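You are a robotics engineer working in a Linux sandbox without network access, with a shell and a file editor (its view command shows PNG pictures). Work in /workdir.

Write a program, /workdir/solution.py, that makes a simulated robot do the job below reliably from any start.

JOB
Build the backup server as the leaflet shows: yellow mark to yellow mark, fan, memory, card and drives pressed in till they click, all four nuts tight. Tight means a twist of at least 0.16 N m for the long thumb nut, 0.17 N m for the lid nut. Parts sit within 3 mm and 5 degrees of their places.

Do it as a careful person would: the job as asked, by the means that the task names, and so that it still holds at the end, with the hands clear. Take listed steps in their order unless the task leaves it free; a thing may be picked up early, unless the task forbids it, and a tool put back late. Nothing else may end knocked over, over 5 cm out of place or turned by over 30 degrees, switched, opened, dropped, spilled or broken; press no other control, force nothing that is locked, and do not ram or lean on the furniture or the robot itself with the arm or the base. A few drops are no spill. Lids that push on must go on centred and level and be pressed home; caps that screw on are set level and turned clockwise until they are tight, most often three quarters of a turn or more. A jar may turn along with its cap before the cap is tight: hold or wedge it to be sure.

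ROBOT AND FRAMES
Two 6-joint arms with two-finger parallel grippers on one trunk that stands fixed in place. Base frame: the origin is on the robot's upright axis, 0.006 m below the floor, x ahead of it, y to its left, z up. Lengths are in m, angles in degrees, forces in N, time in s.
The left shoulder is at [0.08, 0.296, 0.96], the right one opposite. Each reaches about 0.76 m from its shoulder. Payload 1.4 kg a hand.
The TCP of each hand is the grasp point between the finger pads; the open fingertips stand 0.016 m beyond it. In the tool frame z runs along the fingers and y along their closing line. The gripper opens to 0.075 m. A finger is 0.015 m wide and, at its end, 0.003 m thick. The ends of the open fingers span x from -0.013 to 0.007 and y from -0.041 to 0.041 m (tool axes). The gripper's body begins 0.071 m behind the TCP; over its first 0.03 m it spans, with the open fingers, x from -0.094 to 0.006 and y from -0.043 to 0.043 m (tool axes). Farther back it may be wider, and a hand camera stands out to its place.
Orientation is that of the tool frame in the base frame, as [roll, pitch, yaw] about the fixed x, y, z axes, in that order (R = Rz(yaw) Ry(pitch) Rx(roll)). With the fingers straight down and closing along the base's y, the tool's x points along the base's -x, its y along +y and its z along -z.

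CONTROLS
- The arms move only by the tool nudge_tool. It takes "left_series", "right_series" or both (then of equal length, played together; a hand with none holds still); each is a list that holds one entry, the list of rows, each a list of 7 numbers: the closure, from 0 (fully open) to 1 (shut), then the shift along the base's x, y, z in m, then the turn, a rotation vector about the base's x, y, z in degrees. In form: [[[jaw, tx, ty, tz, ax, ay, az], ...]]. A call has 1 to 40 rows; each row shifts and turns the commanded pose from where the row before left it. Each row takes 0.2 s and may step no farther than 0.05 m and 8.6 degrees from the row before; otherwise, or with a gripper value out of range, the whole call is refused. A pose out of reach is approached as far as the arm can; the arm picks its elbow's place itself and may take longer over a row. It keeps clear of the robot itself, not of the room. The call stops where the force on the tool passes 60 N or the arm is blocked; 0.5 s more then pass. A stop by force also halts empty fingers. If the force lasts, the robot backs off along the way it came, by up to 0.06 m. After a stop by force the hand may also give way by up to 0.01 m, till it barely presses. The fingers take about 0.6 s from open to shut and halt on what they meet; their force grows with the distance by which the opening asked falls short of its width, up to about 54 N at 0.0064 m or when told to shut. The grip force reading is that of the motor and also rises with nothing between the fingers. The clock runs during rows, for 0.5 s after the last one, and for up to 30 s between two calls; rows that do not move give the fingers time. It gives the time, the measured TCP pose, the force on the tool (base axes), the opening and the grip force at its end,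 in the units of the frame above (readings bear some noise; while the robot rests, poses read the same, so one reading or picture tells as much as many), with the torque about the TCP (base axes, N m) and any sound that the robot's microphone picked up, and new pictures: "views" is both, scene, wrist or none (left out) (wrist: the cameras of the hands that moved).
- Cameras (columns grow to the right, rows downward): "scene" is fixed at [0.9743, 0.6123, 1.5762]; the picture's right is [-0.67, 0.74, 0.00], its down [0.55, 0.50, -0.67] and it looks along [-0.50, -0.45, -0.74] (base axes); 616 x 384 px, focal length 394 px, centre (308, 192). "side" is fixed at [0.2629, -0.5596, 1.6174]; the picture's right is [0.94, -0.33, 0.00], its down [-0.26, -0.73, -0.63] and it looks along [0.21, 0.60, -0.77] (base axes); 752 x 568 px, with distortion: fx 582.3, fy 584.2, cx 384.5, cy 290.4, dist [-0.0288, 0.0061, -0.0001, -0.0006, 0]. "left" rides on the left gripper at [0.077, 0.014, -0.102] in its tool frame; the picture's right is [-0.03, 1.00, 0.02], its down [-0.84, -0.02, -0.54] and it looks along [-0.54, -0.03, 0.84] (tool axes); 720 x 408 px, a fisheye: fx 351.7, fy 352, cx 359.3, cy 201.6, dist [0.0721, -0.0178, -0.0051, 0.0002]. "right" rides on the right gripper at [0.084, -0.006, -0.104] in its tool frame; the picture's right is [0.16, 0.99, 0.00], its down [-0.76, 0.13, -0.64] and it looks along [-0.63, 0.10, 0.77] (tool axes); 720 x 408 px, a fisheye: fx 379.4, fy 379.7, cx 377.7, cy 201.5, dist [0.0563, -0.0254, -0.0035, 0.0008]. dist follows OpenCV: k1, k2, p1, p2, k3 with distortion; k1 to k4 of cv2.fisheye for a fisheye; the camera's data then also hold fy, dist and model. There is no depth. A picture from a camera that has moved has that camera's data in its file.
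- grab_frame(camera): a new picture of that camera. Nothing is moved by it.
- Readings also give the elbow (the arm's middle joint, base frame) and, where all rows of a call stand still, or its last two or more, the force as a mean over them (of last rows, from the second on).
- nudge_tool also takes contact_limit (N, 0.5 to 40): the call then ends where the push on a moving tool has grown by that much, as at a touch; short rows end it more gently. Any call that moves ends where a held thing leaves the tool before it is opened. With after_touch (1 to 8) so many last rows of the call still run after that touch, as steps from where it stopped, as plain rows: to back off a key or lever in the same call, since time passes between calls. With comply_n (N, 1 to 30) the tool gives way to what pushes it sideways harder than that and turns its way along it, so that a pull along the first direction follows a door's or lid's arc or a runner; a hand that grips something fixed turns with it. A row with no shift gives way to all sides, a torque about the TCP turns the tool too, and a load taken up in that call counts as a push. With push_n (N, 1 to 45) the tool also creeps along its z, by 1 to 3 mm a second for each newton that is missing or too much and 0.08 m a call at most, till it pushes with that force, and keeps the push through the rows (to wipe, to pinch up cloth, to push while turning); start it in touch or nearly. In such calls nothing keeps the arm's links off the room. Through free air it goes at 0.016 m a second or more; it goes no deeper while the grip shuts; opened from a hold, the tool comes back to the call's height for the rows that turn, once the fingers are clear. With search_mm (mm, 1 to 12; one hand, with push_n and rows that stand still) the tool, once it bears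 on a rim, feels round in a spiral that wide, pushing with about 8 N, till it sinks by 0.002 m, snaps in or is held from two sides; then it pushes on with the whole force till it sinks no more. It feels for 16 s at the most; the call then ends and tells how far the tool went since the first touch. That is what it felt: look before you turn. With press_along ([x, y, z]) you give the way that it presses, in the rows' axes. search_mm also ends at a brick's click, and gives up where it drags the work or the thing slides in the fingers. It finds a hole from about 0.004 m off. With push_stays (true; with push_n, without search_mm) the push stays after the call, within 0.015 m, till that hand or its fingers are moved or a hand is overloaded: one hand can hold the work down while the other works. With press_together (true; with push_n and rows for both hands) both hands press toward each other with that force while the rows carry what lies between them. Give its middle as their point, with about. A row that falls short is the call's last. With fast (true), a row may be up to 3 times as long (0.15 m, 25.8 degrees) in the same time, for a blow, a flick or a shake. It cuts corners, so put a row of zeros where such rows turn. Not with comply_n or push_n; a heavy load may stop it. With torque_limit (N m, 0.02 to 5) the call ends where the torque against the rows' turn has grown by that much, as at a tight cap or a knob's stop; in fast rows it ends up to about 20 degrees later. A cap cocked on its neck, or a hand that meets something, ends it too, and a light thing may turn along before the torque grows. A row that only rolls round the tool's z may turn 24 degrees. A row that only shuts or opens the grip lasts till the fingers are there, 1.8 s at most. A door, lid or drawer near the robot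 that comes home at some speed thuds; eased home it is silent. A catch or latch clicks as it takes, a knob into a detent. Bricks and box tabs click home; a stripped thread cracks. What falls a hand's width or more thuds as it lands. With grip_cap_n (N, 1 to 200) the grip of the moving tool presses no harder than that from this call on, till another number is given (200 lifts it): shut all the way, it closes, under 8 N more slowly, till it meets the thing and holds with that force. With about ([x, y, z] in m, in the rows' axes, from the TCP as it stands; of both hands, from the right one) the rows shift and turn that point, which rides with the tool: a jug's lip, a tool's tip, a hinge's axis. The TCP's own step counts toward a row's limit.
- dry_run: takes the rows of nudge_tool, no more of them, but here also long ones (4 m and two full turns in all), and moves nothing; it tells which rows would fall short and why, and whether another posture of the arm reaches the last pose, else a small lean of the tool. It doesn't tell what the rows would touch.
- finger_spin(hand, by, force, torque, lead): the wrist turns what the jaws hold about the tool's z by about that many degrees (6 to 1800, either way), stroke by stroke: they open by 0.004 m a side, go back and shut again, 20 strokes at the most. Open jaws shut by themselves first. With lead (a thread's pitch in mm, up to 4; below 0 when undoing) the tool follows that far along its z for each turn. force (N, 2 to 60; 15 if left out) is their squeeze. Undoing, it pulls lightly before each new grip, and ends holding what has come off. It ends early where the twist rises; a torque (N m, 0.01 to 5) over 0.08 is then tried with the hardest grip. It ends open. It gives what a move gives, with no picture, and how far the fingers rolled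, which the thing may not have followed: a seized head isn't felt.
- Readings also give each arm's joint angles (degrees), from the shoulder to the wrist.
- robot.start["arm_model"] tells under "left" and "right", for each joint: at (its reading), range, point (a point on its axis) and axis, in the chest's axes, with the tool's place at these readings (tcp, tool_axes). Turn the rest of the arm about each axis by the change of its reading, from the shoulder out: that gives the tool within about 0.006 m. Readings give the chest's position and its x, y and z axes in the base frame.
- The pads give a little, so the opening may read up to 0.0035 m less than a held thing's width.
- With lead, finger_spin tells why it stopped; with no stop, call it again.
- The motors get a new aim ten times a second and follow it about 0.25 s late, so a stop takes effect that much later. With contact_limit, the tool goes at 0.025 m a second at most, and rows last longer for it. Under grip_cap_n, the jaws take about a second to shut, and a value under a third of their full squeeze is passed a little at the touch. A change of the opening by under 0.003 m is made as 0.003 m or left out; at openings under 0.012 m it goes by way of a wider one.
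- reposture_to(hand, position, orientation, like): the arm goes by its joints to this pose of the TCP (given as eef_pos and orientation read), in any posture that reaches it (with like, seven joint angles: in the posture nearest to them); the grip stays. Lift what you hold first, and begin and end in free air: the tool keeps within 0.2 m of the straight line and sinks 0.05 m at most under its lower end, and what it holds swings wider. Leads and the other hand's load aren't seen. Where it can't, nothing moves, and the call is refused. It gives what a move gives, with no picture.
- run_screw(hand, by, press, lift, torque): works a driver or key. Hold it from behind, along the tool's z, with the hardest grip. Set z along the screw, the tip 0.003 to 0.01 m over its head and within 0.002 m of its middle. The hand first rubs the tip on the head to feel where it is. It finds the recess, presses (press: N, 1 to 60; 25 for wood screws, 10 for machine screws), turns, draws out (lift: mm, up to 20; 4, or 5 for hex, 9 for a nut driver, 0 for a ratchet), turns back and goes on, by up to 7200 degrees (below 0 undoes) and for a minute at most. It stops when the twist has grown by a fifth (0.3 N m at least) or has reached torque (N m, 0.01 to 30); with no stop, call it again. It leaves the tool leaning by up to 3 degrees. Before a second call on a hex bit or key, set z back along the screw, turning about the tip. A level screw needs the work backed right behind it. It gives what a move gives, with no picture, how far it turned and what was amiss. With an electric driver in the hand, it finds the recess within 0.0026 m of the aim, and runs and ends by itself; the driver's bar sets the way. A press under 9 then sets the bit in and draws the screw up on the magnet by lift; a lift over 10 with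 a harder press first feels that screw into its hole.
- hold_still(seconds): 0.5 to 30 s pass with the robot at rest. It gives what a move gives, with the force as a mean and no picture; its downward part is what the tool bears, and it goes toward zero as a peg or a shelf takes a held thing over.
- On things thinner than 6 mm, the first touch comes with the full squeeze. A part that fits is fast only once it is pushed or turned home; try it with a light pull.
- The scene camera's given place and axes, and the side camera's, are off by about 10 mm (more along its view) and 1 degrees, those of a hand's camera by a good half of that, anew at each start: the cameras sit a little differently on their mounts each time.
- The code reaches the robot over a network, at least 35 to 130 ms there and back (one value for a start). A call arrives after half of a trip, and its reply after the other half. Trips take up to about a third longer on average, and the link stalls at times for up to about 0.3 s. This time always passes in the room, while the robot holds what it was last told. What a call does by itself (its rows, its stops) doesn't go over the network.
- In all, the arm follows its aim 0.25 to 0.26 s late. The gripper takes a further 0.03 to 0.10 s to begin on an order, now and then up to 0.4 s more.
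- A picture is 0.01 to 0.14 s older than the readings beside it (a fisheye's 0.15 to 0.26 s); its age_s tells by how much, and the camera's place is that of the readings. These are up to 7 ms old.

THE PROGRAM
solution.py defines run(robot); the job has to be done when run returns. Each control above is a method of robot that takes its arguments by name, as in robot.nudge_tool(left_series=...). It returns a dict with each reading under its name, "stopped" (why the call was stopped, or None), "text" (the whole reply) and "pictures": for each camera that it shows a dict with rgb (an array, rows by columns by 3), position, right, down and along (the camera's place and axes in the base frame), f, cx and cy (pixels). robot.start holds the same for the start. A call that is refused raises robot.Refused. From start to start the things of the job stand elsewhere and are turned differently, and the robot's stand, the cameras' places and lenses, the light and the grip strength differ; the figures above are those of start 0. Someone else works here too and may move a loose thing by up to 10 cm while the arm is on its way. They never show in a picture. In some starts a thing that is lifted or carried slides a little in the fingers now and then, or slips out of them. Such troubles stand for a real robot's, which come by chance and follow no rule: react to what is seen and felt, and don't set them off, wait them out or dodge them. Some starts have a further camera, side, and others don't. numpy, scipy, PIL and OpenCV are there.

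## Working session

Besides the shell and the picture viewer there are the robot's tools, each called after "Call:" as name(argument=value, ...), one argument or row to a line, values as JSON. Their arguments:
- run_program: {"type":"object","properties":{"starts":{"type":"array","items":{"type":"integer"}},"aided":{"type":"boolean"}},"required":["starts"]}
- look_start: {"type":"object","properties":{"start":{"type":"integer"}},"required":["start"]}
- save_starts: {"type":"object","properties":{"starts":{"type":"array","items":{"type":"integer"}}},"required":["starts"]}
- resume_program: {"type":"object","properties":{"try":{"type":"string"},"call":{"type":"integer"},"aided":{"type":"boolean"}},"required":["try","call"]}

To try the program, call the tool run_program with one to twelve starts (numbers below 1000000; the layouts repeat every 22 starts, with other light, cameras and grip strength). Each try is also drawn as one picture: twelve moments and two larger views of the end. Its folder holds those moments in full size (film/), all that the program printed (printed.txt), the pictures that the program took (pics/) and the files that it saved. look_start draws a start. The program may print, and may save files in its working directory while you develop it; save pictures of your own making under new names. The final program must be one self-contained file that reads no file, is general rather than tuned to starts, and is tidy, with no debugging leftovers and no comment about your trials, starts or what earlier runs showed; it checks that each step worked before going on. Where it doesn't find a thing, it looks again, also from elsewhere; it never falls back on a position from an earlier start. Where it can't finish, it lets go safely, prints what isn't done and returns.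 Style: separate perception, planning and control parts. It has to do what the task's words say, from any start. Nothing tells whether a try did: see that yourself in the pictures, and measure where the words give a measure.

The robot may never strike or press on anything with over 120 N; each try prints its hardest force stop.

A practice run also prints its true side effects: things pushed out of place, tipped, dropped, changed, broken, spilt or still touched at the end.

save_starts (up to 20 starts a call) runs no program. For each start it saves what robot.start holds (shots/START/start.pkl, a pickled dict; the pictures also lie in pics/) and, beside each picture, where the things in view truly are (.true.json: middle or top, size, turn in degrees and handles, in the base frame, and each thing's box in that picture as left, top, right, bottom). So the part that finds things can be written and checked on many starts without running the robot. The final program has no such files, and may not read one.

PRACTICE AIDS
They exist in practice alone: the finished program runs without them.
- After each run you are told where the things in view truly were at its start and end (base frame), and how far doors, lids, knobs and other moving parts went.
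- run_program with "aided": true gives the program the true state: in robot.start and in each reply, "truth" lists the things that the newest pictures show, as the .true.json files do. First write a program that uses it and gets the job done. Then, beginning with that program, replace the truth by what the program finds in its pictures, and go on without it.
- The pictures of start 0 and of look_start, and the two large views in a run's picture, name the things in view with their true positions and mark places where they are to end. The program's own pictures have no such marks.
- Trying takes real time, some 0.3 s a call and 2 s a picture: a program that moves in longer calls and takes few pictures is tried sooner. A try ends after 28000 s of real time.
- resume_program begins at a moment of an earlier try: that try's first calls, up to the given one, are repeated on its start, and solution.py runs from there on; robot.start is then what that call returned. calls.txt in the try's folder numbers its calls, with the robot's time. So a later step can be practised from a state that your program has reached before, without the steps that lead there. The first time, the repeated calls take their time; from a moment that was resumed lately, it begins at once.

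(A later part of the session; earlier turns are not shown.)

```bash
cd /workdir && cat src/m_hands.py src/o_fitting.py
```

```text
# =============================================================================
# Control: taking things and letting them go
# =============================================================================

GRIP_FORCES = {PROCESSOR: 12}
SLACK_GRIP, GENTLE_GRIP, RAKING_PUSH = 1.5, 6, 3.5
PRESSES = 12, 22, 32, 42, 50


class Hands:
    """What the hands can do with the things of the job."""

    def __init__(self, rig):
        self.rig, self.scene = rig, rig.scene

    def park(self, arm):
        pose = polar_pose(arm, -35, 0.25, 0.99)
        if separation(arm.tool.pose, pose) > 0.03:
            self.rig.travel(arm, pose)

    def watch(self, arm, points, facing=np.zeros(3)):
        """Brings a free hand's camera to where it sees the points, and tells whether there was such a place."""
        for pose in itertools.islice(vantages(self.scene, arm, points, facing), 6):
            with suppress(Setback):
                self.rig.travel(arm, pose, FULL_OPENING)
                return True
        return False

    def view_server(self, arms, *parts):
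        """Looks at the server and at parts in or over it, and tells whether they were seen. The server has to be."""
        seen = set(self.rig.look(arms, dict.fromkeys([*self.scene.landmarks(), *parts])))
        if seen.isdisjoint(self.scene.landmarks()):
            raise Lost
        return seen.issuperset(parts)

    def examine(self, arms, part):
        """Looks at a part in the server from where these hands are, or else from better places; tells whether it was seen."""
        seen = []
        with suppress(Lost):
            seen += [self.view_server(arms, part)] if arms else []
        for arm in self.scene.arms:
            if not any(seen) and self.watch(arm, outposts(part)):
                with suppress(Lost):
                    seen.append(self.view_server([arm], part))
        if not seen:
            raise Lost
        return any(seen)

    def confirm(self, hold, part):
        """Looks from close by whether a part still lies as it did when the hold on it was planned."""
        scene, planned = self.scene, part.pose @ hold.pose
        loose = part in scene.loose_parts()
        part.loosen(0.05 * AT_REST)
        if part not in self.rig.look([hold.arm], scene.landmarks_near(part.middle) + [part], [part] * loose) and loose:
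            scene.lose(part)
            raise Setback(f'the {part.kind.name} is no longer where it was')
        if separation(planned, part.pose @ hold.pose, 0.03) > 0.02:
            raise Setback(f'the {part.kind.name} has been moved')

    def reach_for(self, hold, part):
        """Puts the open fingers round a part, looking on the way."""
        rig, arm = self.rig, hold.arm
        rig.travel(arm, part.pose @ hold.pose @ shift(z=-APPROACH), opening_for(hold.width))
        self.confirm(hold, part)
        rig.settle(arm, part.pose @ hold.pose @ shift(z=-0.8 * APPROACH), 1.5 * MM, 3)
        rig.settle(arm, part.pose @ hold.pose @ shift(z=-6 * MM), 1.5 * MM, 2)
        rig.look([arm], [part])
        rig.nestle(arm, part.pose @ hold.pose, 0.6 * MM, 5)
        if norm(step_between(arm.tool.pose, part.pose @ hold.pose)[:3] * (1, 1, 0.6)) > 5 * MM:
            self.withdraw(arm)
            raise Setback(f'the fingers do not get round the {part.kind.name}')

    def grip(self, hold, part):
        """Shuts the fingers on a part, and opens them again unless they find it as wide as it should be.

        They close slowly where they could jerk the board. On a thin part that lies flat they may pass over the contacts."""
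        arm = hold.arm
        if part.parent is self.scene.board:
            self.rig.shut(arm, GENTLE_GRIP)
        self.rig.shut(arm, GRIP_FORCES.get(part.kind, FULL_GRIP))
        if not max(hold.width - (11 if part.kind in THIN and hold.width > 0.02 else 5) * MM, 1.5 * MM) < arm.opening < hold.width + 2.5 * MM:
            self.rig.open(arm, hold.width + PICK_SPREAD)
            self.withdraw(arm)
            part.loosen(doubt(4, 8))
            if part in self.scene.loose_parts():
                part.parent = None
            raise Setback(f'the fingers have missed the {part.kind.name}')

    def adopt(self, arm, part):
        """Takes it that the part rides in the hand from now on, squared up by the pads."""
        local = squared(part.kind, inverse(arm.tool.pose) @ part.pose)
        part.put(arm.tool, arm.tool.pose @ local, doubt((2.5, 1, 3.5), (1.5, 3, 1)))
        arm.load = part

    def take(self, hold, part):
        self.park(self.scene.other(hold.arm))
        self.reach_for(hold, part)
        self.grip(hold, part)
        self.adopt(hold.arm, part)
        part.loosen(doubt(Y * (hold.width - hold.arm.opening) / (2 * MM), 0))

    def lift(self, arm, rocking):
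        """Lifts the load, straight up as far as the arm can and rocking it by some degrees; tells whether it came free."""
        poses = [raised(arm, arm.tool.pose, height, 0) for height in (0.012, 0.024, 0.036)]
        rocked = [turned_about(pose, arm.load.pose[:3, 3], pose[:3, 0], side * rocking) for pose, side in pairs(poses, (1, -1, 0))]
        self.rig.lead({arm: rocked if rocking else poses}, 0.007)
        racked = arm.load.kind in ON_EDGE and arm.load.pose[2, 2] > 0.5
        heavy = arm.load.kind in (SINK, LID, DRIVE) and not racked
        return heavy or poses[-1][2, 3] - arm.tool.pose[2, 3] < (0.014 if racked else 0.022)

    def pick(self, hold, part):
        """Takes a part and lifts it. One that sticks, or slides far in the fingers, is stood back and gripped anew."""
        rig, arm, support, rocking = self.rig, hold.arm, part.parent, 0
        self.take(hold, part)
        low, rest = arm.tool.pose, part.pose
        for play in 0.007, 0.012, np.inf:
            if self.lift(arm, rocking):
                self.check_load(arm)
                if carry(rest - low @ part.local, part.kind.model.middle * part.scale)[2] < play:
                    return
            else:
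                rocking += 3
            rig.lead({arm: [shift(z=0.01) @ low, shift(z=3 * MM) @ low]}, 0.005)
            rig.shut(arm, SLACK_GRIP)
            rig.nestle(arm, low, MM, 3)
            rig.shut(arm, GRIP_FORCES.get(part.kind, FULL_GRIP))
            part.put(support, rest, doubt(2, 3))
            self.adopt(arm, part)
        self.let_go(arm, support, PICK_SPREAD)
        raise Setback(f'the {part.kind.name} sticks where it stands')

    def check_load(self, arm):
        """Sees how the part sits in the fingers, if it still does."""
        part = arm.load
        part.loosen(arm.slip(0.5))
        if not self.rig.look([arm], [part]):
            part.loosen(arm.slip(3))
            self.rig.look([arm], [part])
        if arm.opening < 1.2 * MM:
            arm.load = part.parent = None
            raise Setback(f'the {part.kind.name} has slipped out of the fingers')

    def hand_over(self, arm, taking):
        """Passes the part to the other hand in the air."""
        part, giving = arm.load, present_hold(arm)
        self.park(taking.arm)
        meeting = meeting_pose(self.scene, giving, taking)
        if meeting is None:
            raise Setback('the hands have no room to meet')
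        self.rig.travel(arm, meeting @ giving.pose)
        part.loosen(arm.slip(0.5))
        if part.kind in ON_EDGE and self.watch(taking.arm, outposts(part), arm.tool.pose[:3, 1]):
            self.rig.look(self.scene.arms, [part])
        with suppress(Setback):
            self.rig.travel(taking.arm, part.pose @ taking.pose @ shift(z=-2 * APPROACH), taking.width + 2 * PICK_SPREAD)
            self.rig.look(self.scene.arms, [part])
        self.reach_for(taking, part)
        self.grip(taking, part)
        self.let_go(arm, taking.arm.tool, PICK_SPREAD)
        self.adopt(taking.arm, part)
        self.park(arm)
        self.check_load(taking.arm)

    def set_down(self, arm, rest):
        """Leaves the part in a pose in the open."""
        rig, scene, part = self.rig, self.scene, arm.load
        self.park(scene.other(arm))
        rig.travel(arm, shift(z=0.025) @ rest @ inverse(part.local))
        rig.look([arm], dict.fromkeys(scene.landmarks_near(rest[:3, 3]) + scene.landmarks()))
        self.check_load(arm)
        rig.settle(arm, shift(z=6 * MM) @ rest @ inverse(part.local), MM, 3)
        rig.lead({arm: [shift(z=-3 * MM) @ rest @ inverse(part.local)]}, 0.003)
        if part.pose[2, 3] > rest[2, 3] + (5 if rig.fell_short else 12) * MM:
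            raise Setback(f'the {part.kind.name} does not come down on the table')
        rig.lead({arm: [rest @ inverse(part.local)]}, 0.003, -2.5 * Z, part.middle)
        self.let_go(arm, scene.bearer(part.middle), PICK_SPREAD)
        part.put(part.parent, shift(z=rest[2, 3] - part.pose[2, 3]) @ part.pose, doubt((3, 3, 1), 3))
        rig.look([arm], [part])

    def let_go(self, arm, support, spread=RELEASE_SPREAD):
        """Leaves the part to what now bears it."""
        part = arm.load
        self.rig.lead({arm: [arm.tool.pose]})
        part.ride_on(support, doubt(1, 1.5))
        arm.load = None
        self.rig.open(arm, arm.opening + spread + 2 * MM)
        self.withdraw(arm)

    def slide(self, thing, way):
        """Takes hold of the frame or the parts board, and slides it over the table."""
        rig, holds = self.rig, sliding_holds(self.scene, thing, way)
        arms = [hold.arm for hold in holds]
        for arm in self.scene.arms:
            self.park(arm)
        for arm, grasp, width in holds:
            rig.travel(arm, raised(arm, thing.pose @ grasp @ shift(z=-APPROACH), 0.02), width + 2 * PICK_SPREAD)
            if not rig.look([arm], [thing]) or separation(way[0], thing.pose) > 0.025:
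                raise Setback(f'the {thing.kind.name} is no longer where it was')
        for (arm, grasp, _), back in pairs(holds, (0.8 * APPROACH, 0)):
            rig.nestle(arm, thing.pose @ grasp @ shift(z=-back), MM, 3)
        try:
            for arm, _, width in holds:
                for force in (25,) if len(holds) > 1 else (GENTLE_GRIP, 45):
                    rig.shut(arm, force)
                if abs(arm.opening - width) > 6 * MM:
                    raise Setback(f'the fingers have missed the {thing.kind.name}')
            moves = swept([thing.pose, *way[1:]]) @ inverse(thing.pose)
            rig.haul({arm: moves @ arm.tool.pose for arm in arms})
            thing.local = inverse(thing.base) @ moves[-1] @ thing.pose
        finally:
            thing.loosen(ON_TABLE)
            rig.lead({arm: [arm.tool.pose] for arm in arms})
            for arm, _, width in holds:
                rig.shut(arm, SLACK_GRIP)
                rig.open(arm, width + 2 * PICK_SPREAD)
                self.withdraw(arm)
        rig.look(arms, [thing])
        for arm in arms:
            self.park(arm)

    def withdraw(self, arm):
        """Draws the fingers back along their length, as far as the arm can."""
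        poses = arm.tool.pose @ np.array([shift(z=-share * APPROACH) for share in (0.4, 0.8, 1.1)])
        poses = poses[:max(1, np.isfinite(strain(arm, poses, 0)).sum())]
        self.rig.lead({arm: poses})
        self.rig.float(arm)
        self.rig.settle(arm, poses[-1], 4 * MM, 2)

    def press_on(self, arm, point):
        """Presses down at a point that the hand or its load touches, harder and harder till something clicks.

        Tells whether the robot itself was in the way of that."""
        rig, pose = self.rig, arm.tool.pose
        with suppress(Setback):
            for force in PRESSES:
                rig.lead({arm: [pose]}, 0.008, -force * Z, point)
                if rig.clicked or rig.fell_short or pose[2, 3] - arm.tool.pose[2, 3] > (10 + 0.2 * force) * MM:
                    break
        hindered = rig.fell_short and not rig.clicked
        rig.lead({arm: [shift(z=min(arm.tool.pose[2, 3] + 4 * MM - pose[2, 3], 0)) @ pose]}, 0.03)
        return hindered

    def touch(self, hold, part):
        """Stands the shut fingertips on a part."""
        rig, arm = self.rig, hold.arm
        self.park(self.scene.other(arm))
        rig.travel(arm, shift(z=0.012 * (slant(part.pose @ hold.pose) > 40)) @ part.pose @ hold.pose @ shift(z=-0.02), 0.04)
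        if part in self.scene.loose_parts():
            self.confirm(hold, part)
        else:
            self.view_server([arm], part)
        rig.shut(arm, FULL_GRIP)
        rig.settle(arm, shift(z=4 * MM) @ part.pose @ hold.pose, MM, 4)
        rig.lead({arm: [shift(z=-3 * MM) @ part.pose @ hold.pose]}, 0.003)

    def rake(self, part):
        """Drags a part under the fingertips to where it can be taken."""
        hold, move = rake_way(self.scene, part)
        rig, arm = self.rig, hold.arm
        self.touch(hold, part)
        start = arm.tool.pose
        rig.lead({arm: [start, start, shift(*move) @ start]}, 0.005, -RAKING_PUSH * Z, part.middle)
        part.put(part.parent, shift(*(arm.tool.pose - start)[:2, 3]) @ part.pose, AT_REST)
        rig.lead({arm: [arm.tool.pose, raised(arm, arm.tool.pose, 0.04, 0)]}, 0.007)
        rig.open(arm, 0.04)
        if not rig.look([arm], [part], [part]):
            part.parent = None
            raise Setback(f'the {part.kind.name} has not followed the fingertips')


# =============================================================================
# Control: fitting a part into its seat
# =============================================================================

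TOUCH = 3.0
WEDGED = 3.2 * MM
MOST_BIAS = np.repeat([2 * MM, np.radians(2)], 3)


def offset(place=(0, 0, 0), spin=(0, 0, 0)):
    return np.r_[place, spin].astype(float)


def star_strokes(first, count, radius):
    """Aims that criss-cross a growing circle and turn a part of that radius to and fro."""
    for k in range(first, first + count):
        reach = min(1 + 0.15 * k, 3.2) * MM
        yield offset(reach * turn(Z, 153 * k)[:3, 0], 0.4 * reach * np.sin(1.9 * k) / radius * Z)


class Fitting:
    """A part that goes with a hand, and its seat. Offsets are steps from home, in the frame's axes."""

    def __init__(self, hands, arm, part, seat, twin):
        self.hands, self.rig, self.scene = hands, hands.rig, hands.scene
        self.arm, self.part, self.seat, self.twin = arm, part, seat, twin
        self.entered = seat.entered * MM * self.scene.scale
        self.radius = norm(part.kind.model.corners[:, :2]).max()
        self.along, self.across = unit(np.array([seat.slot, np.cross(Z, seat.slot)]))
        self.watchers = [arm]

    @property
    def depth(self):
        """The height at which the part can first touch, or the fingertips if they reach below it."""
        return self.seat.depth * MM * self.scene.scale - min(0, carry(inverse(self.part.local), BLADE_CORNERS)[:, 2].min() + MM)

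    @property
    def is_fast(self):
        """Whether the part sits so fast that lifting it would lift the frame."""
        beside = self.part.kind in THIN and abs(self.offset()[:3] @ self.across) > 3.7 * MM
        return self.seat.clicks and (self.rig.clicked or self.part.kind in ON_EDGE and self.is_below(WEDGED, 7 * MM) and not beside)

    def is_below(self, height, play):
        return self.offset()[2] < height and norm(self.offset()[:2]) < play

    def offset(self):
        return step_between(self.twin, inverse(self.scene.seat_pose(self.seat)) @ self.part.pose)

    def tool_at(self, aim, height):
        return self.scene.seat_pose(self.seat) @ shift(z=height) @ stepped(self.twin, aim) @ inverse(self.part.local)

    def miss(self, aim):
        """How far the part is beside an aim, at its worse end."""
        step = self.offset() - aim
        return norm(step[:2]) + (0 if self.part.kind.round else 0.7 * self.radius * abs(step[5]))

    def look(self):
        """Tells whether both the part and the server were seen."""
        self.part.loosen(self.arm.slip(0.15))
        self.arm.tool.loosen(doubt((1, 1, 1.6), 0.4))
        self.scene.frame.loosen(doubt((0.2, 0.2, 0), (0, 0, 0.1)))
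        try:
            return self.hands.view_server(self.watchers, self.part)
        except Lost:
            return False

    def post_watcher(self):
        """Brings the other hand's camera to the side of the seat."""
        skin, other = self.part.kind.model.skin, self.scene.other(self.arm)
        foot = thinned(skin[skin[:, 2] < skin[:, 2].min() + MM], self.radius / 2)
        foot = (foot + MM * (unit(foot * (1, 1, 0)) - Z)) * self.scene.scale
        posted = self.hands.watch(other, carry(shift(z=self.depth + 5 * MM) @ self.scene.seat_pose(self.seat) @ self.twin, foot))
        self.watchers = [self.arm, other] if posted else [self.arm]

    def come_over(self):
        low = self.tool_at(offset(), self.depth + 0.01)
        self.rig.travel(self.arm, raised(self.arm, low, 0.008 + 0.1 * self.radius, 0.2))
        self.post_watcher()
        self.part.loosen(self.arm.slip(0.7))

    def hover(self, height, tolerance):
        """Holds the part that high over its seat, looking and correcting till it is seen to be there."""
        for _ in range(4):
            if not (self.look() or self.hands.view_server(self.watchers, self.part)):
                raise Setback(f'the {self.part.kind.name} cannot be seen over its seat')
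            uneven = abs(self.offset()[2] - height) + self.radius * norm(self.offset()[3:5])
            if self.miss(offset()) < tolerance and uneven < 2 * tolerance + 1.5 * MM:
                return
            self.rig.settle(self.arm, self.tool_at(offset(), height), 0.6 * tolerance, 4)
        if norm((self.offset()[:3] - height * Z) * (1, 1, 0.5)) > tolerance + 6 * MM:
            raise Setback(f'the {self.part.kind.name} does not come over its seat')

    def touch_down(self, aim, height):
        """Lowers the part till it bears lightly on what is at that height."""
        self.rig.lead({self.arm: [self.tool_at(aim, height - 2 * MM)]}, 0.003)
        self.bear(aim, -TOUCH * Z)

    def land(self):
        self.hover(self.depth + 7 * MM + 0.05 * self.radius, 3 * MM)
        self.hover(self.depth + 2 * MM + 0.015 * self.radius, MM)
        self.touch_down(offset(), self.depth)

    def bear(self, aim, force):
        """Leads the part to an offset at its present height, where it presses with a force (the frame's axes)."""
        pose = self.tool_at(aim, self.offset()[2])
        self.rig.lead({self.arm: [pose]}, 0.004, self.scene.frame.pose[:3, :3] @ force, self.part.pose[:3, 3])

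    def rub(self, strokes, until):
        """Slides the part about till it has sunk to a height, with as much drag as its friction needs and a light push."""
        drag, push, bias, farthest = 0.6, TOUCH, offset(), max(6 * MM, norm(self.offset()[:2]) + 2 * MM)
        for aim in strokes:
            here = self.offset()
            if here[2] < until or norm(here[:2]) > farthest:
                return
            way = unit((aim - here)[:3] * (1, 1, 0))
            self.bear(aim + bias, drag * way - push * Z)
            push = np.clip(push + 0.4 * (TOUCH - self.arm.force[2]), 2, 8)
            miss = (aim - self.offset())[:3] * (1, 1, 0)
            drag = np.clip(drag + 0.15 * miss @ way / MM, 0, 2.2)
            bias = np.clip(bias + offset(0.3 * miss), -2.5 * MM, 2.5 * MM)

    def sink(self):
        """Takes the part, once it has entered, as far down as it goes under a light push."""
        heights, push = [np.inf, self.offset()[2]], (2.6 if self.part.kind in THIN else 1.5) * TOUCH
        for k in range(14):
            self.bear(self.offset() * (0.7, 0.7, 0, 0, 0, 0.5), 0.5 * turn(Z, 153 * k)[:3, 0] - push * Z)
            heights.append(self.offset()[2])
            if heights[-3] - heights[-1] < 0.7 * MM:
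                return

    def feel(self, low_enough):
        """Rubs the part about on the mouth of its seat, looking now and then, and tells whether it has gone in."""
        play = (4 if self.part.kind in ON_EDGE or self.part.kind.round else 2.2) * MM
        for first in 0, 6, 12:
            self.rub([offset(), *star_strokes(first, 6, self.radius)], self.entered)
            if self.is_below(self.entered, 6 * MM) or self.part.kind in THIN and self.is_below(self.depth, 2 * MM):
                self.sink()
            self.look()
            if self.is_fast or self.is_below(low_enough, play):
                return True
            if not self.is_below(np.inf, 6 * MM) or self.is_below(self.entered, np.inf):
                break
        return False

    def enter(self):
        """Gets the part into its seat; where it doesn't go, lifts it and begins anew. A slot's mouth may be tight."""
        for attempt in range(4):
            self.land()
            if self.feel(self.entered + 0.5 * MM * attempt * (self.part.kind in THIN)):
                return
            self.rig.lead({self.arm: [shift(z=self.depth + 0.014 - self.offset()[2]) @ self.arm.tool.pose]}, 0.005)
        raise Setback(f'the {self.part.kind.name} does not go into its seat')

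    def centre(self, aim, tolerance):
        """Lifts the part off and sets it on again till it is seen to bear where it is aimed, across its slot."""
        bias, along = offset(), offset(self.along)
        for _ in range(4):
            aim = aim * (1 - along) + along * self.offset() * self.is_below(self.entered, 4 * MM)
            if self.miss(aim) > tolerance:
                height = max(self.offset()[2], self.entered - 2 * MM)
                self.rig.lead({self.arm: [self.arm.tool.pose, shift(z=height + 4 * MM - self.offset()[2]) @ self.arm.tool.pose]}, 0.004)
                self.rig.settle(self.arm, self.tool_at(aim + bias, height + 3 * MM), 0.5 * MM)
                if self.miss(aim + bias) < 1.5 * MM:
                    self.touch_down(aim + bias, height)
                self.look()
                bias = np.clip(bias + 0.6 * (aim - self.offset()) * (1, 1, 0, 0, 0, 1), -MOST_BIAS, MOST_BIAS)

    def straighten(self):
        """Sets the part upright in its slot, where it has room to lean."""
        bias = 0.0
        for _ in range(3):
            lean, home = self.scene.lean(self.part, self.seat), self.scene.seat_pose(self.seat)
            if abs(lean) > 2:
                upright = turned_about(self.arm.tool.pose, home[:3, 3], home[:3, :3] @ self.along, -lean - bias)
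                self.rig.lead({self.arm: [upright]}, 0.004, -TOUCH * Z, home[:3, 3])
                self.look()
                bias += 0.6 * np.clip(self.scene.lean(self.part, self.seat), -6, 6)

    def press(self):
        had_clicked, self.rig.clicked = self.rig.clicked, False
        if self.hands.press_on(self.arm, carry(self.arm.tool.pose, PADS)):
            self.hands.park(self.scene.other(self.arm))
            self.hands.press_on(self.arm, carry(self.arm.tool.pose, PADS))
            self.post_watcher()
        self.rig.clicked |= had_clicked
        self.part.loosen(self.arm.slip(0.6))
        self.look()

    def press_in(self):
        """Presses the part in till it clicks or stands safely; where it doesn't go, tries a little to either side."""
        thin = self.part.kind in THIN
        for aside, tolerance in zip((0, 1.3, -1.3, 0, 2.2, -2.2), (1.8, 1, 1, 1, 1, 1)):
            if thin and not self.is_fast:
                self.centre(offset(aside * MM * self.across), tolerance * MM)
                if not self.is_below(self.depth + 0.3 * MM, 4 * MM):
                    break
            if not self.rig.clicked:
                self.press()
            if thin and self.is_fast:
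                self.straighten()
            if self.rig.clicked or (self.is_fast and aside < 0 if thin else self.offset()[2] < self.entered):
                return
        raise Setback(f'the {self.part.kind.name} does not go into its slot')

    def lay(self):
        """Stands the fingertips on the rim of the seat, so that the part between them can drop in."""
        self.land()
        for _ in range(4):
            self.look()
            if norm(self.offset()[:2]) < 0.5 * MM:
                return
            self.rub([offset()] * 3, -np.inf)
```

```bash
cd /workdir && cat src/l_rig.py && sed -n 95,171p src/b_models.py
```

```text
# =============================================================================
# Control: moving the arms and the fingers
# =============================================================================

MOST_ROWS = 40
JOINT_STIFFNESS = np.array([1.4, 1.3, 1.5, 0.19, 0.19, 0.19])  # N m for a degree
MOST_SAG = np.array([1.3, 1.8, 2.8, 1.8, 1.5, 1.5])
TO_ROW = np.repeat([1, 180 / np.pi], 3)
FULL_GRIP = 200


class Rig:
    """The robot's controls. Poses given to it are true ones; it allows for sag and for the readings' errors."""

    def __init__(self, robot, scene):
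        self.robot, self.scene = robot, scene
        self.closure = {arm: 0.0 for arm in scene.arms}
        self.command = {arm: arm.reading for arm in scene.arms}
        self.sag = {arm: np.zeros(6) for arm in scene.arms}
        self.clicked = self.fell_short = False

    def nudge(self, steps, **options):
        """One call with each arm's steps. The robot leaves out what follows a row that it cannot finish.

        A stop leaves the command at the farthest pose reached, from which the arm may then spring back."""
        series = {arm.name + '_series': [np.insert(own * TO_ROW, 0, self.closure[arm], axis=1).tolist()]
                  for arm, own in steps.items()}
        before = {arm: arm.reading for arm in steps}
        try:
            reply = self.robot.nudge_tool(**series, **options)
        except self.robot.Refused as refusal:
            raise Setback(f'the robot refuses a move ({refusal})') from refusal
        self.scene.read(reply)
        for sound in re.findall('snap|click|pop', ' '.join(re.findall('heard.*', reply['text']))):
            self.clicked = sound != 'pop'
        shortfall = re.search(r'(\w+) hand out of reach.*?row (\d+).*?short by ([\d.]+) m', reply['text'])
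        self.fell_short = bool(shortfall)
        for arm, own in steps.items():
            if shortfall:
                own = own[:int(shortfall[2])].copy()
                own[-1] *= 1 - (shortfall[1] == arm.name) * min(1, float(shortfall[3]) / (norm(own[-1, :3]) + 1e-6))
            self.command[arm] = reduce(stepped, own, self.command[arm])
            if reply['stopped']:
                self.command[arm] = max(arm.reading, before[arm], key=lambda pose: pose[:3, 3] @ own[:, :3].sum(0))
                self.sag[arm] = np.zeros(6)
        if reply['stopped']:
            raise Setback(reply['stopped'].split(';')[0])
        return reply

    def play(self, commands, stride=0.04, **options):
        """Takes the commands of one arm or both through poses, in rows no longer than the stride."""
        steps = np.zeros((len(commands), max(len(poses) for poses in commands.values()), 6))
        for own, (arm, poses) in zip(steps, commands.items()):
            own[:len(poses)] = steps_through([self.command[arm], *poses])
        widest = np.radians(16 if options.get('fast') else min(8.2, 1000 * stride))
        shares = np.maximum(norm(steps[..., :3]) / stride, norm(steps[..., 3:]) / widest).max(0).astype(int) + 1
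        steps = np.repeat(steps / shares[:, None], shares, axis=1)
        for batch in np.array_split(steps, 1 + (shares.sum() - 1) // MOST_ROWS, axis=1):
            reply = self.nudge(dict(zip(commands, batch)), **options)
            if self.fell_short:
                break
        return reply

    def wait(self, arms, rows=1, **options):
        return self.play({arm: [self.command[arm]] * rows for arm in arms}, **options)

    def sweep(self, arms, stations):
        """Takes cameras through stations high over the table, and gives the replies with their pictures."""
        replies = []
        for pair in stations:
            goals = {arm: polar_pose(arm, *station) for arm, station in zip(self.scene.arms, pair) if arm in arms}
            self.swing({arm: [arm.linkage.angles, arm.linkage.backward(goal)] for arm, goal in goals.items()})
            replies.append(self.wait(arms, views='wrist'))
        return replies

    def sights(self, arms):
        pictures = self.wait(arms, views='wrist')['pictures']
        return [Sight(self.scene, arm, pictures[arm.name]) for arm in arms]

    def look(self, arms, things, unsteady=()):
        """Brings things up to date from new pictures, and gives those that were seen. The unsteady ones may have toppled."""
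        sights = self.sights(arms)
        return [thing for thing in things if track(sights, thing, thing in unsteady)]

    def open(self, arm, width=FULL_OPENING, tolerance=MM):
        self.closure[arm] = max(0.0, 1 - width / FULL_OPENING)
        if abs(arm.opening - min(width, FULL_OPENING)) > tolerance:
            self.wait([arm], 2)

    def shut(self, arm, force):
        self.closure[arm] = 1.0
        self.wait([arm], 3, grip_cap_n=force)

    def learn_sag(self, arm):
        """Takes the gap between command and reading, if sag can explain it, as the one at which the tool presses on nothing."""
        gap = arm.linkage.backward(self.command[arm]) - arm.linkage.angles
        self.sag[arm] = gap / max(1, *abs(gap) / MOST_SAG)

    def commands_for(self, arm, angles):
        """The commands for these angles. An elbow that would be too straight is bent so that the hand stays on its line."""
        angles = angles + self.sag[arm]
        angles = angles + np.maximum(JOINT_LOW[2] - angles[..., 2:3], 0) * (0, -0.49, 1, -0.51, 0, 0)
        return arm.linkage.forward(np.clip(angles, JOINT_LOW, JOINT_HIGH))[0]

    def swing(self, ways):
        """Takes one arm or both through joint angles in free air, gently at both ends."""
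        commands = {}
        for arm, stops in ways.items():
            angles = np.vstack([stops[0]] + [joint_line(arm, a, b, 0.028) for a, b in zip(stops, stops[1:])])
            eased = [angles[:2].mean(0), *angles[1:-1], angles[-2:].mean(0), angles[-1]]
            commands[arm] = self.commands_for(arm, np.array(eased))
        self.play(commands)
        for arm in ways:
            self.float(arm)

    def float(self, arm):
        """Learns from an arm that touches nothing where its command truly is."""
        self.learn_sag(arm)
        self.command[arm] = arm.linkage.forward(arm.linkage.angles + self.sag[arm])[0]

    def travel(self, arm, goal, opening=None):
        """Goes to a pose by a free way, and back again if the robot itself is in the way.

        An empty hand can take a new opening: as it goes, if it starts in the open."""
        stops = route(self.scene, arm, goal, opening or 0.0)
        if opening and hand_gaps(arm, np.array([arm.tool.pose] * 3), np.linspace(arm.opening, opening, 3), self.scene.bodies()).min() > 5 * MM:
            self.closure[arm] = max(0.0, 1 - opening / FULL_OPENING)
        self.swing({arm: stops})
        if self.fell_short and separation(arm.tool.pose, goal) > 0.02:
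            apart = norm(stops - arm.linkage.angles)
            passed = np.argmin(apart[:-1] + apart[1:] - norm(np.diff(stops, axis=0)))
            self.swing({arm: [arm.linkage.angles, *stops[passed::-1]]})
            raise Setback(f'the {arm.name} arm is hindered by the robot itself')
        if opening:
            self.open(arm, opening, 4 * MM)

    def lead(self, paths, stride=0.01, force=np.zeros(3), at=np.zeros(3), **options):
        """Takes one tool or both straight through poses. Held up there, a tool would exert the force at that point."""
        commands = {}
        for arm, poses in paths.items():
            if not np.isfinite(strain(arm, poses[-1], -5)):
                raise Setback(f'the {arm.name} arm cannot reach that far')
            angles = arm.linkage.angles_for(np.array([arm.tool.pose, *poses]) @ inverse(arm.tool.local))
            wound = force @ np.degrees(arm.linkage.twists(at)[:3]) / JOINT_STIFFNESS
            turns = angles[1:] - angles[0]
            idle = (arm.linkage.slack + np.sign(turns) * BACKLASH) * np.minimum(abs(turns) / BACKLASH, 1)
            commands[arm] = self.commands_for(arm, arm.linkage.angles + turns + idle + wound)
        return self.play(commands, stride, **options)

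    def haul(self, paths):
        """Leads tools that drag something over the table, and then makes up for how far they trail."""
        self.lead(paths, 0.006)
        aims = {arm: poses[-1] for arm, poses in paths.items()}
        for _ in range(2):
            aims = {arm: stepped(aims[arm], step_between(arm.tool.pose, poses[-1]) * (0.7, 0.7, 0, 0, 0, 0.7))
                    for arm, poses in paths.items()}
            self.lead({arm: [aim] for arm, aim in aims.items()}, 0.006)

    def settle(self, arm, goal, tolerance=0.5 * MM, tries=6):
        """Goes straight to a pose in free air, and makes up for sag and friction till the readings agree."""
        for _ in range(tries):
            if norm(step_between(arm.tool.pose, goal) * (1, 1, 0.5, 0.06, 0.06, 0.06)) > tolerance:
                self.lead({arm: [goal]})
                self.learn_sag(arm)

    def nestle(self, arm, goal, tolerance, tries):
        """Settles at a pose where the fingertips may come to bear on something, without mistaking that for sag."""
        sag = self.sag[arm]
        self.settle(arm, goal, tolerance, tries)
        if arm.tool.pose[2, 3] > goal[2, 3] and arm.force[2] > 3:
            self.sag[arm] = sag
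    return solids


def parts_board_solids():
    solids = [box(120, 150, (0, 8), WOOD), box((-95, -73), (-117, -95), (8, 16), WOOD, plain=True)]
    racks = (-40, 45, 1.2, 6), (0, 45, 1.2, 6), (40, 12, 1.3, 8), (82, 35, 5.4, 20), (124, 35, 5.4, 20)
    for (y, span, gap, height), a, b in pairs(racks, SIDES, SIDES):
        x = -35 + a * span
        solids.append(box((x - 4, x + 4), (y + b * gap, y + b * (gap + 4.3)), (8, 8 + height), WOOD, plain=True))
    return solids


ANY_TURN = range(0, 360, 20)
FRAME = Kind('server frame', frame_solids(), spacing=2.5,
             pinches=[((a * 120, b * 88, 72), 10, turn(Z, yaw)[:3, 0], [10])
                      for a, b, yaw in pairs(SIDES, SIDES, range(0, 180, 30))])
PARTS_BOARD = Kind('parts board', parts_board_solids(), (0, 180), [((-84, -106, 13), 22, line, [4.5]) for line in (X, Y)], 4)
LID_BOARD = Kind('lid board', [box(110, 160, (0, 8.3), WOOD)], (0, 180), spacing=4)
PROCESSOR = Kind('processor', [box(18.75, 18.75, (0.8, 2.6), GREEN), box(15, 15, (2.6, 4.3), GREEN),
                               box(15, 15, (4.3, 4.4), WHITE), corner_mark(-15, -15, 12.2, 4.4)],
                 pinches=[((0, 0, 2), 37.5, line, [3]) for line in (X, Y)], spacing=1.5)
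SINK = Kind('heat sink', sink_solids(), (0, 180), [((0, 0, 14), 56, Y, [9, 5]), ((0, 0, 16), 56, X, [7], 1),
                                                   *(((a * 42, 0, 2), 22, Y, [1], 4) for a in SIDES)])
THUMB_NUT = Kind('long thumb nut', [cylinder(0, 0, 7.9, (0, 1.9), RED), cylinder(0, 0, 5.3, (1.9, 29), RED),
                                    cylinder(0, 0, 8.9, (29, 41.7), RED)],
                 ANY_TURN, [((0, 0, 35), 18, Y, [7]), ((0, 0, 15.5), 10.5, Y, [5], 0.5)], spacing=1.2)
FAN = Kind('processor fan', fan_solids(), (0, 90, 180, 270),
           [((x, 0, 9), 50, Y, [5, 2], abs(x) / 8) for x in (0, -16, 16)], spacing=1.5)
MEMORY = Kind('memory module', [box(66.5, 0.75, (0, 9), GOLD), box((-52, 66.3), 3.15, (9, 33), BLUE),
                                box((-66.3, -52), 3.15, (9, 33), YELLOW)],
              pinches=[*(((x, 0, 22), 6.5, Y, [9], abs(x) / 30) for x in (0, -24, 24, -54, 54)), ((0, 0, 16.5), 33, Z, [2], 3)])
CARD = Kind('network card', [box(0.8, 20, (0, 10.5), GOLD), box(0.8, (-24, 40.1), (10.5, 55.1), GREEN),
                             box(6, (-12, 22), (26.4, 53), BLACK), box(6.9, (-40.1, -24), (16.1, 55), YELLOW)],
            pinches=[((0, 2, 44), 12, X, [11]), ((0, -33, 36), 14, X, [6], 1.5), ((0, -33, 34), 43, Z, [4], 2)],
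            spacing=1.5)
DRIVE = Kind('backup drive', [box(4.75, 50.2, (0, 70), GREY), box(4.85, 35.2, (27.8, 53.3), WHITE),
                              box(4.85, 35.2, (53.3, 63.1), PURPLE)],
             (0, 180), [*(((0, y, 58), 9.5, X, [12, 4], abs(y) / 20) for y in (0, -36, 36)), ((0, 0, 35), 70, Z, [2.5], 12)])
LID = Kind('server lid', lid_solids(), (0, 180), [((x, 0, 23), 13, Y, [11], abs(x) / 8) for x in (0, -36, 36)], spacing=4)
LID_NUT = Kind('lid nut', [cylinder(0, 0, 7.3, (0, 5), BRASS), cylinder(0, 0, 11, (5, 16.7), BRASS)],
               ANY_TURN, [((0, 0, 11), 22, Y, [6])], spacing=1.2)
THIN = MEMORY, CARD
ON_EDGE = *THIN, DRIVE

# Where a part belongs in the frame (mm); how far above that it can first touch, and below which height it
# has surely entered; whether it clicks; and, where it goes into a slot, the way from its middle to its end.
Seat = namedtuple('Seat', 'kind place depth entered clicks slot', defaults=[False, (0, 0, 0)])
SEATS = [Seat(PROCESSOR, (-20, 0, 18), 2.5, 5),
         Seat(SINK, (-20, 0, 22.4), 14.5, 10),
         *(Seat(THUMB_NUT, (-20 + a * 44, 0, 26.5), 11, 8.3) for a in SIDES),
         Seat(FAN, (-20, 0, 43.4), 4, 2.8, True),
         *(Seat(MEMORY, (-20, a * 60, 13.4), 8.6, 7.3, True, (66.5, 0, 0)) for a in SIDES),
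         Seat(CARD, (-103, 0, 13.4), 8.6, 7.3, True, (0, 20, 0)),
         *(Seat(DRIVE, (x, 0, 12), 30, 24, True, (0, 50, 0)) for x in (72, 102)),
         Seat(LID, (0, 0, 96), 13, 3),
         *(Seat(LID_NUT, (a * 120, a * 88, 100), 9.6, 6) for a in SIDES)]
STAGES = COOLING, SLOTS, BAYS, CLOSING = SEATS[:5], SEATS[5:8], SEATS[8:10], SEATS[10:]

FULL_OPENING = 0.075
FINGER_REACH = 16 * MM
PADS, FINGERTIPS = 0.008 * Z, FINGER_REACH * Z
BLADE_CORNERS = np.array([(5.9, 0, 16), (-4.7, 0, 16), (-18.5, 0, 3.7)]) * MM


@lru_cache(maxsize=None)
def hand_model(side, opening):
    """The gripper in the tool's axes, at an opening in mm; the fingers alone show edges."""
    blade = [(5.9, -0.15, 16), (-4.7, -0.15, 16), (5.9, 2.75, 16), (-18.5, 0.35, 3.7),
             (-66.7, 2.8, -55.5), (7.7, 2.8, -55), (7.7, 14.1, -55)]
    rib = [(7.4, 1.7, -15.1), (7.4, 7.75, -15.1), (7.7, 23.5, -53.8), (7.8, 23.5, -61.7),
           (7.8, 3.6, -61.7), (-28.7, 3.6, -61.9), (-28.7, 23.5, -61.9)]
    solids = [Solid([(x, a * (y + opening / 2), z) for x, y, z in corners], FINGER)
              for corners, a in pairs((blade, rib), SIDES)]
    rack = (side * (opening / 2 - 35), side * (opening / 2 + 23))
    return Model(solids + [box((-14, 8), rack, (-80, -62), FINGER, plain=True),
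                           box((-94, 7), 43, (-101, -70), FINGER, plain=True),
                           box((-79, -9), 35, (-270, -101), FINGER, plain=True)])
```

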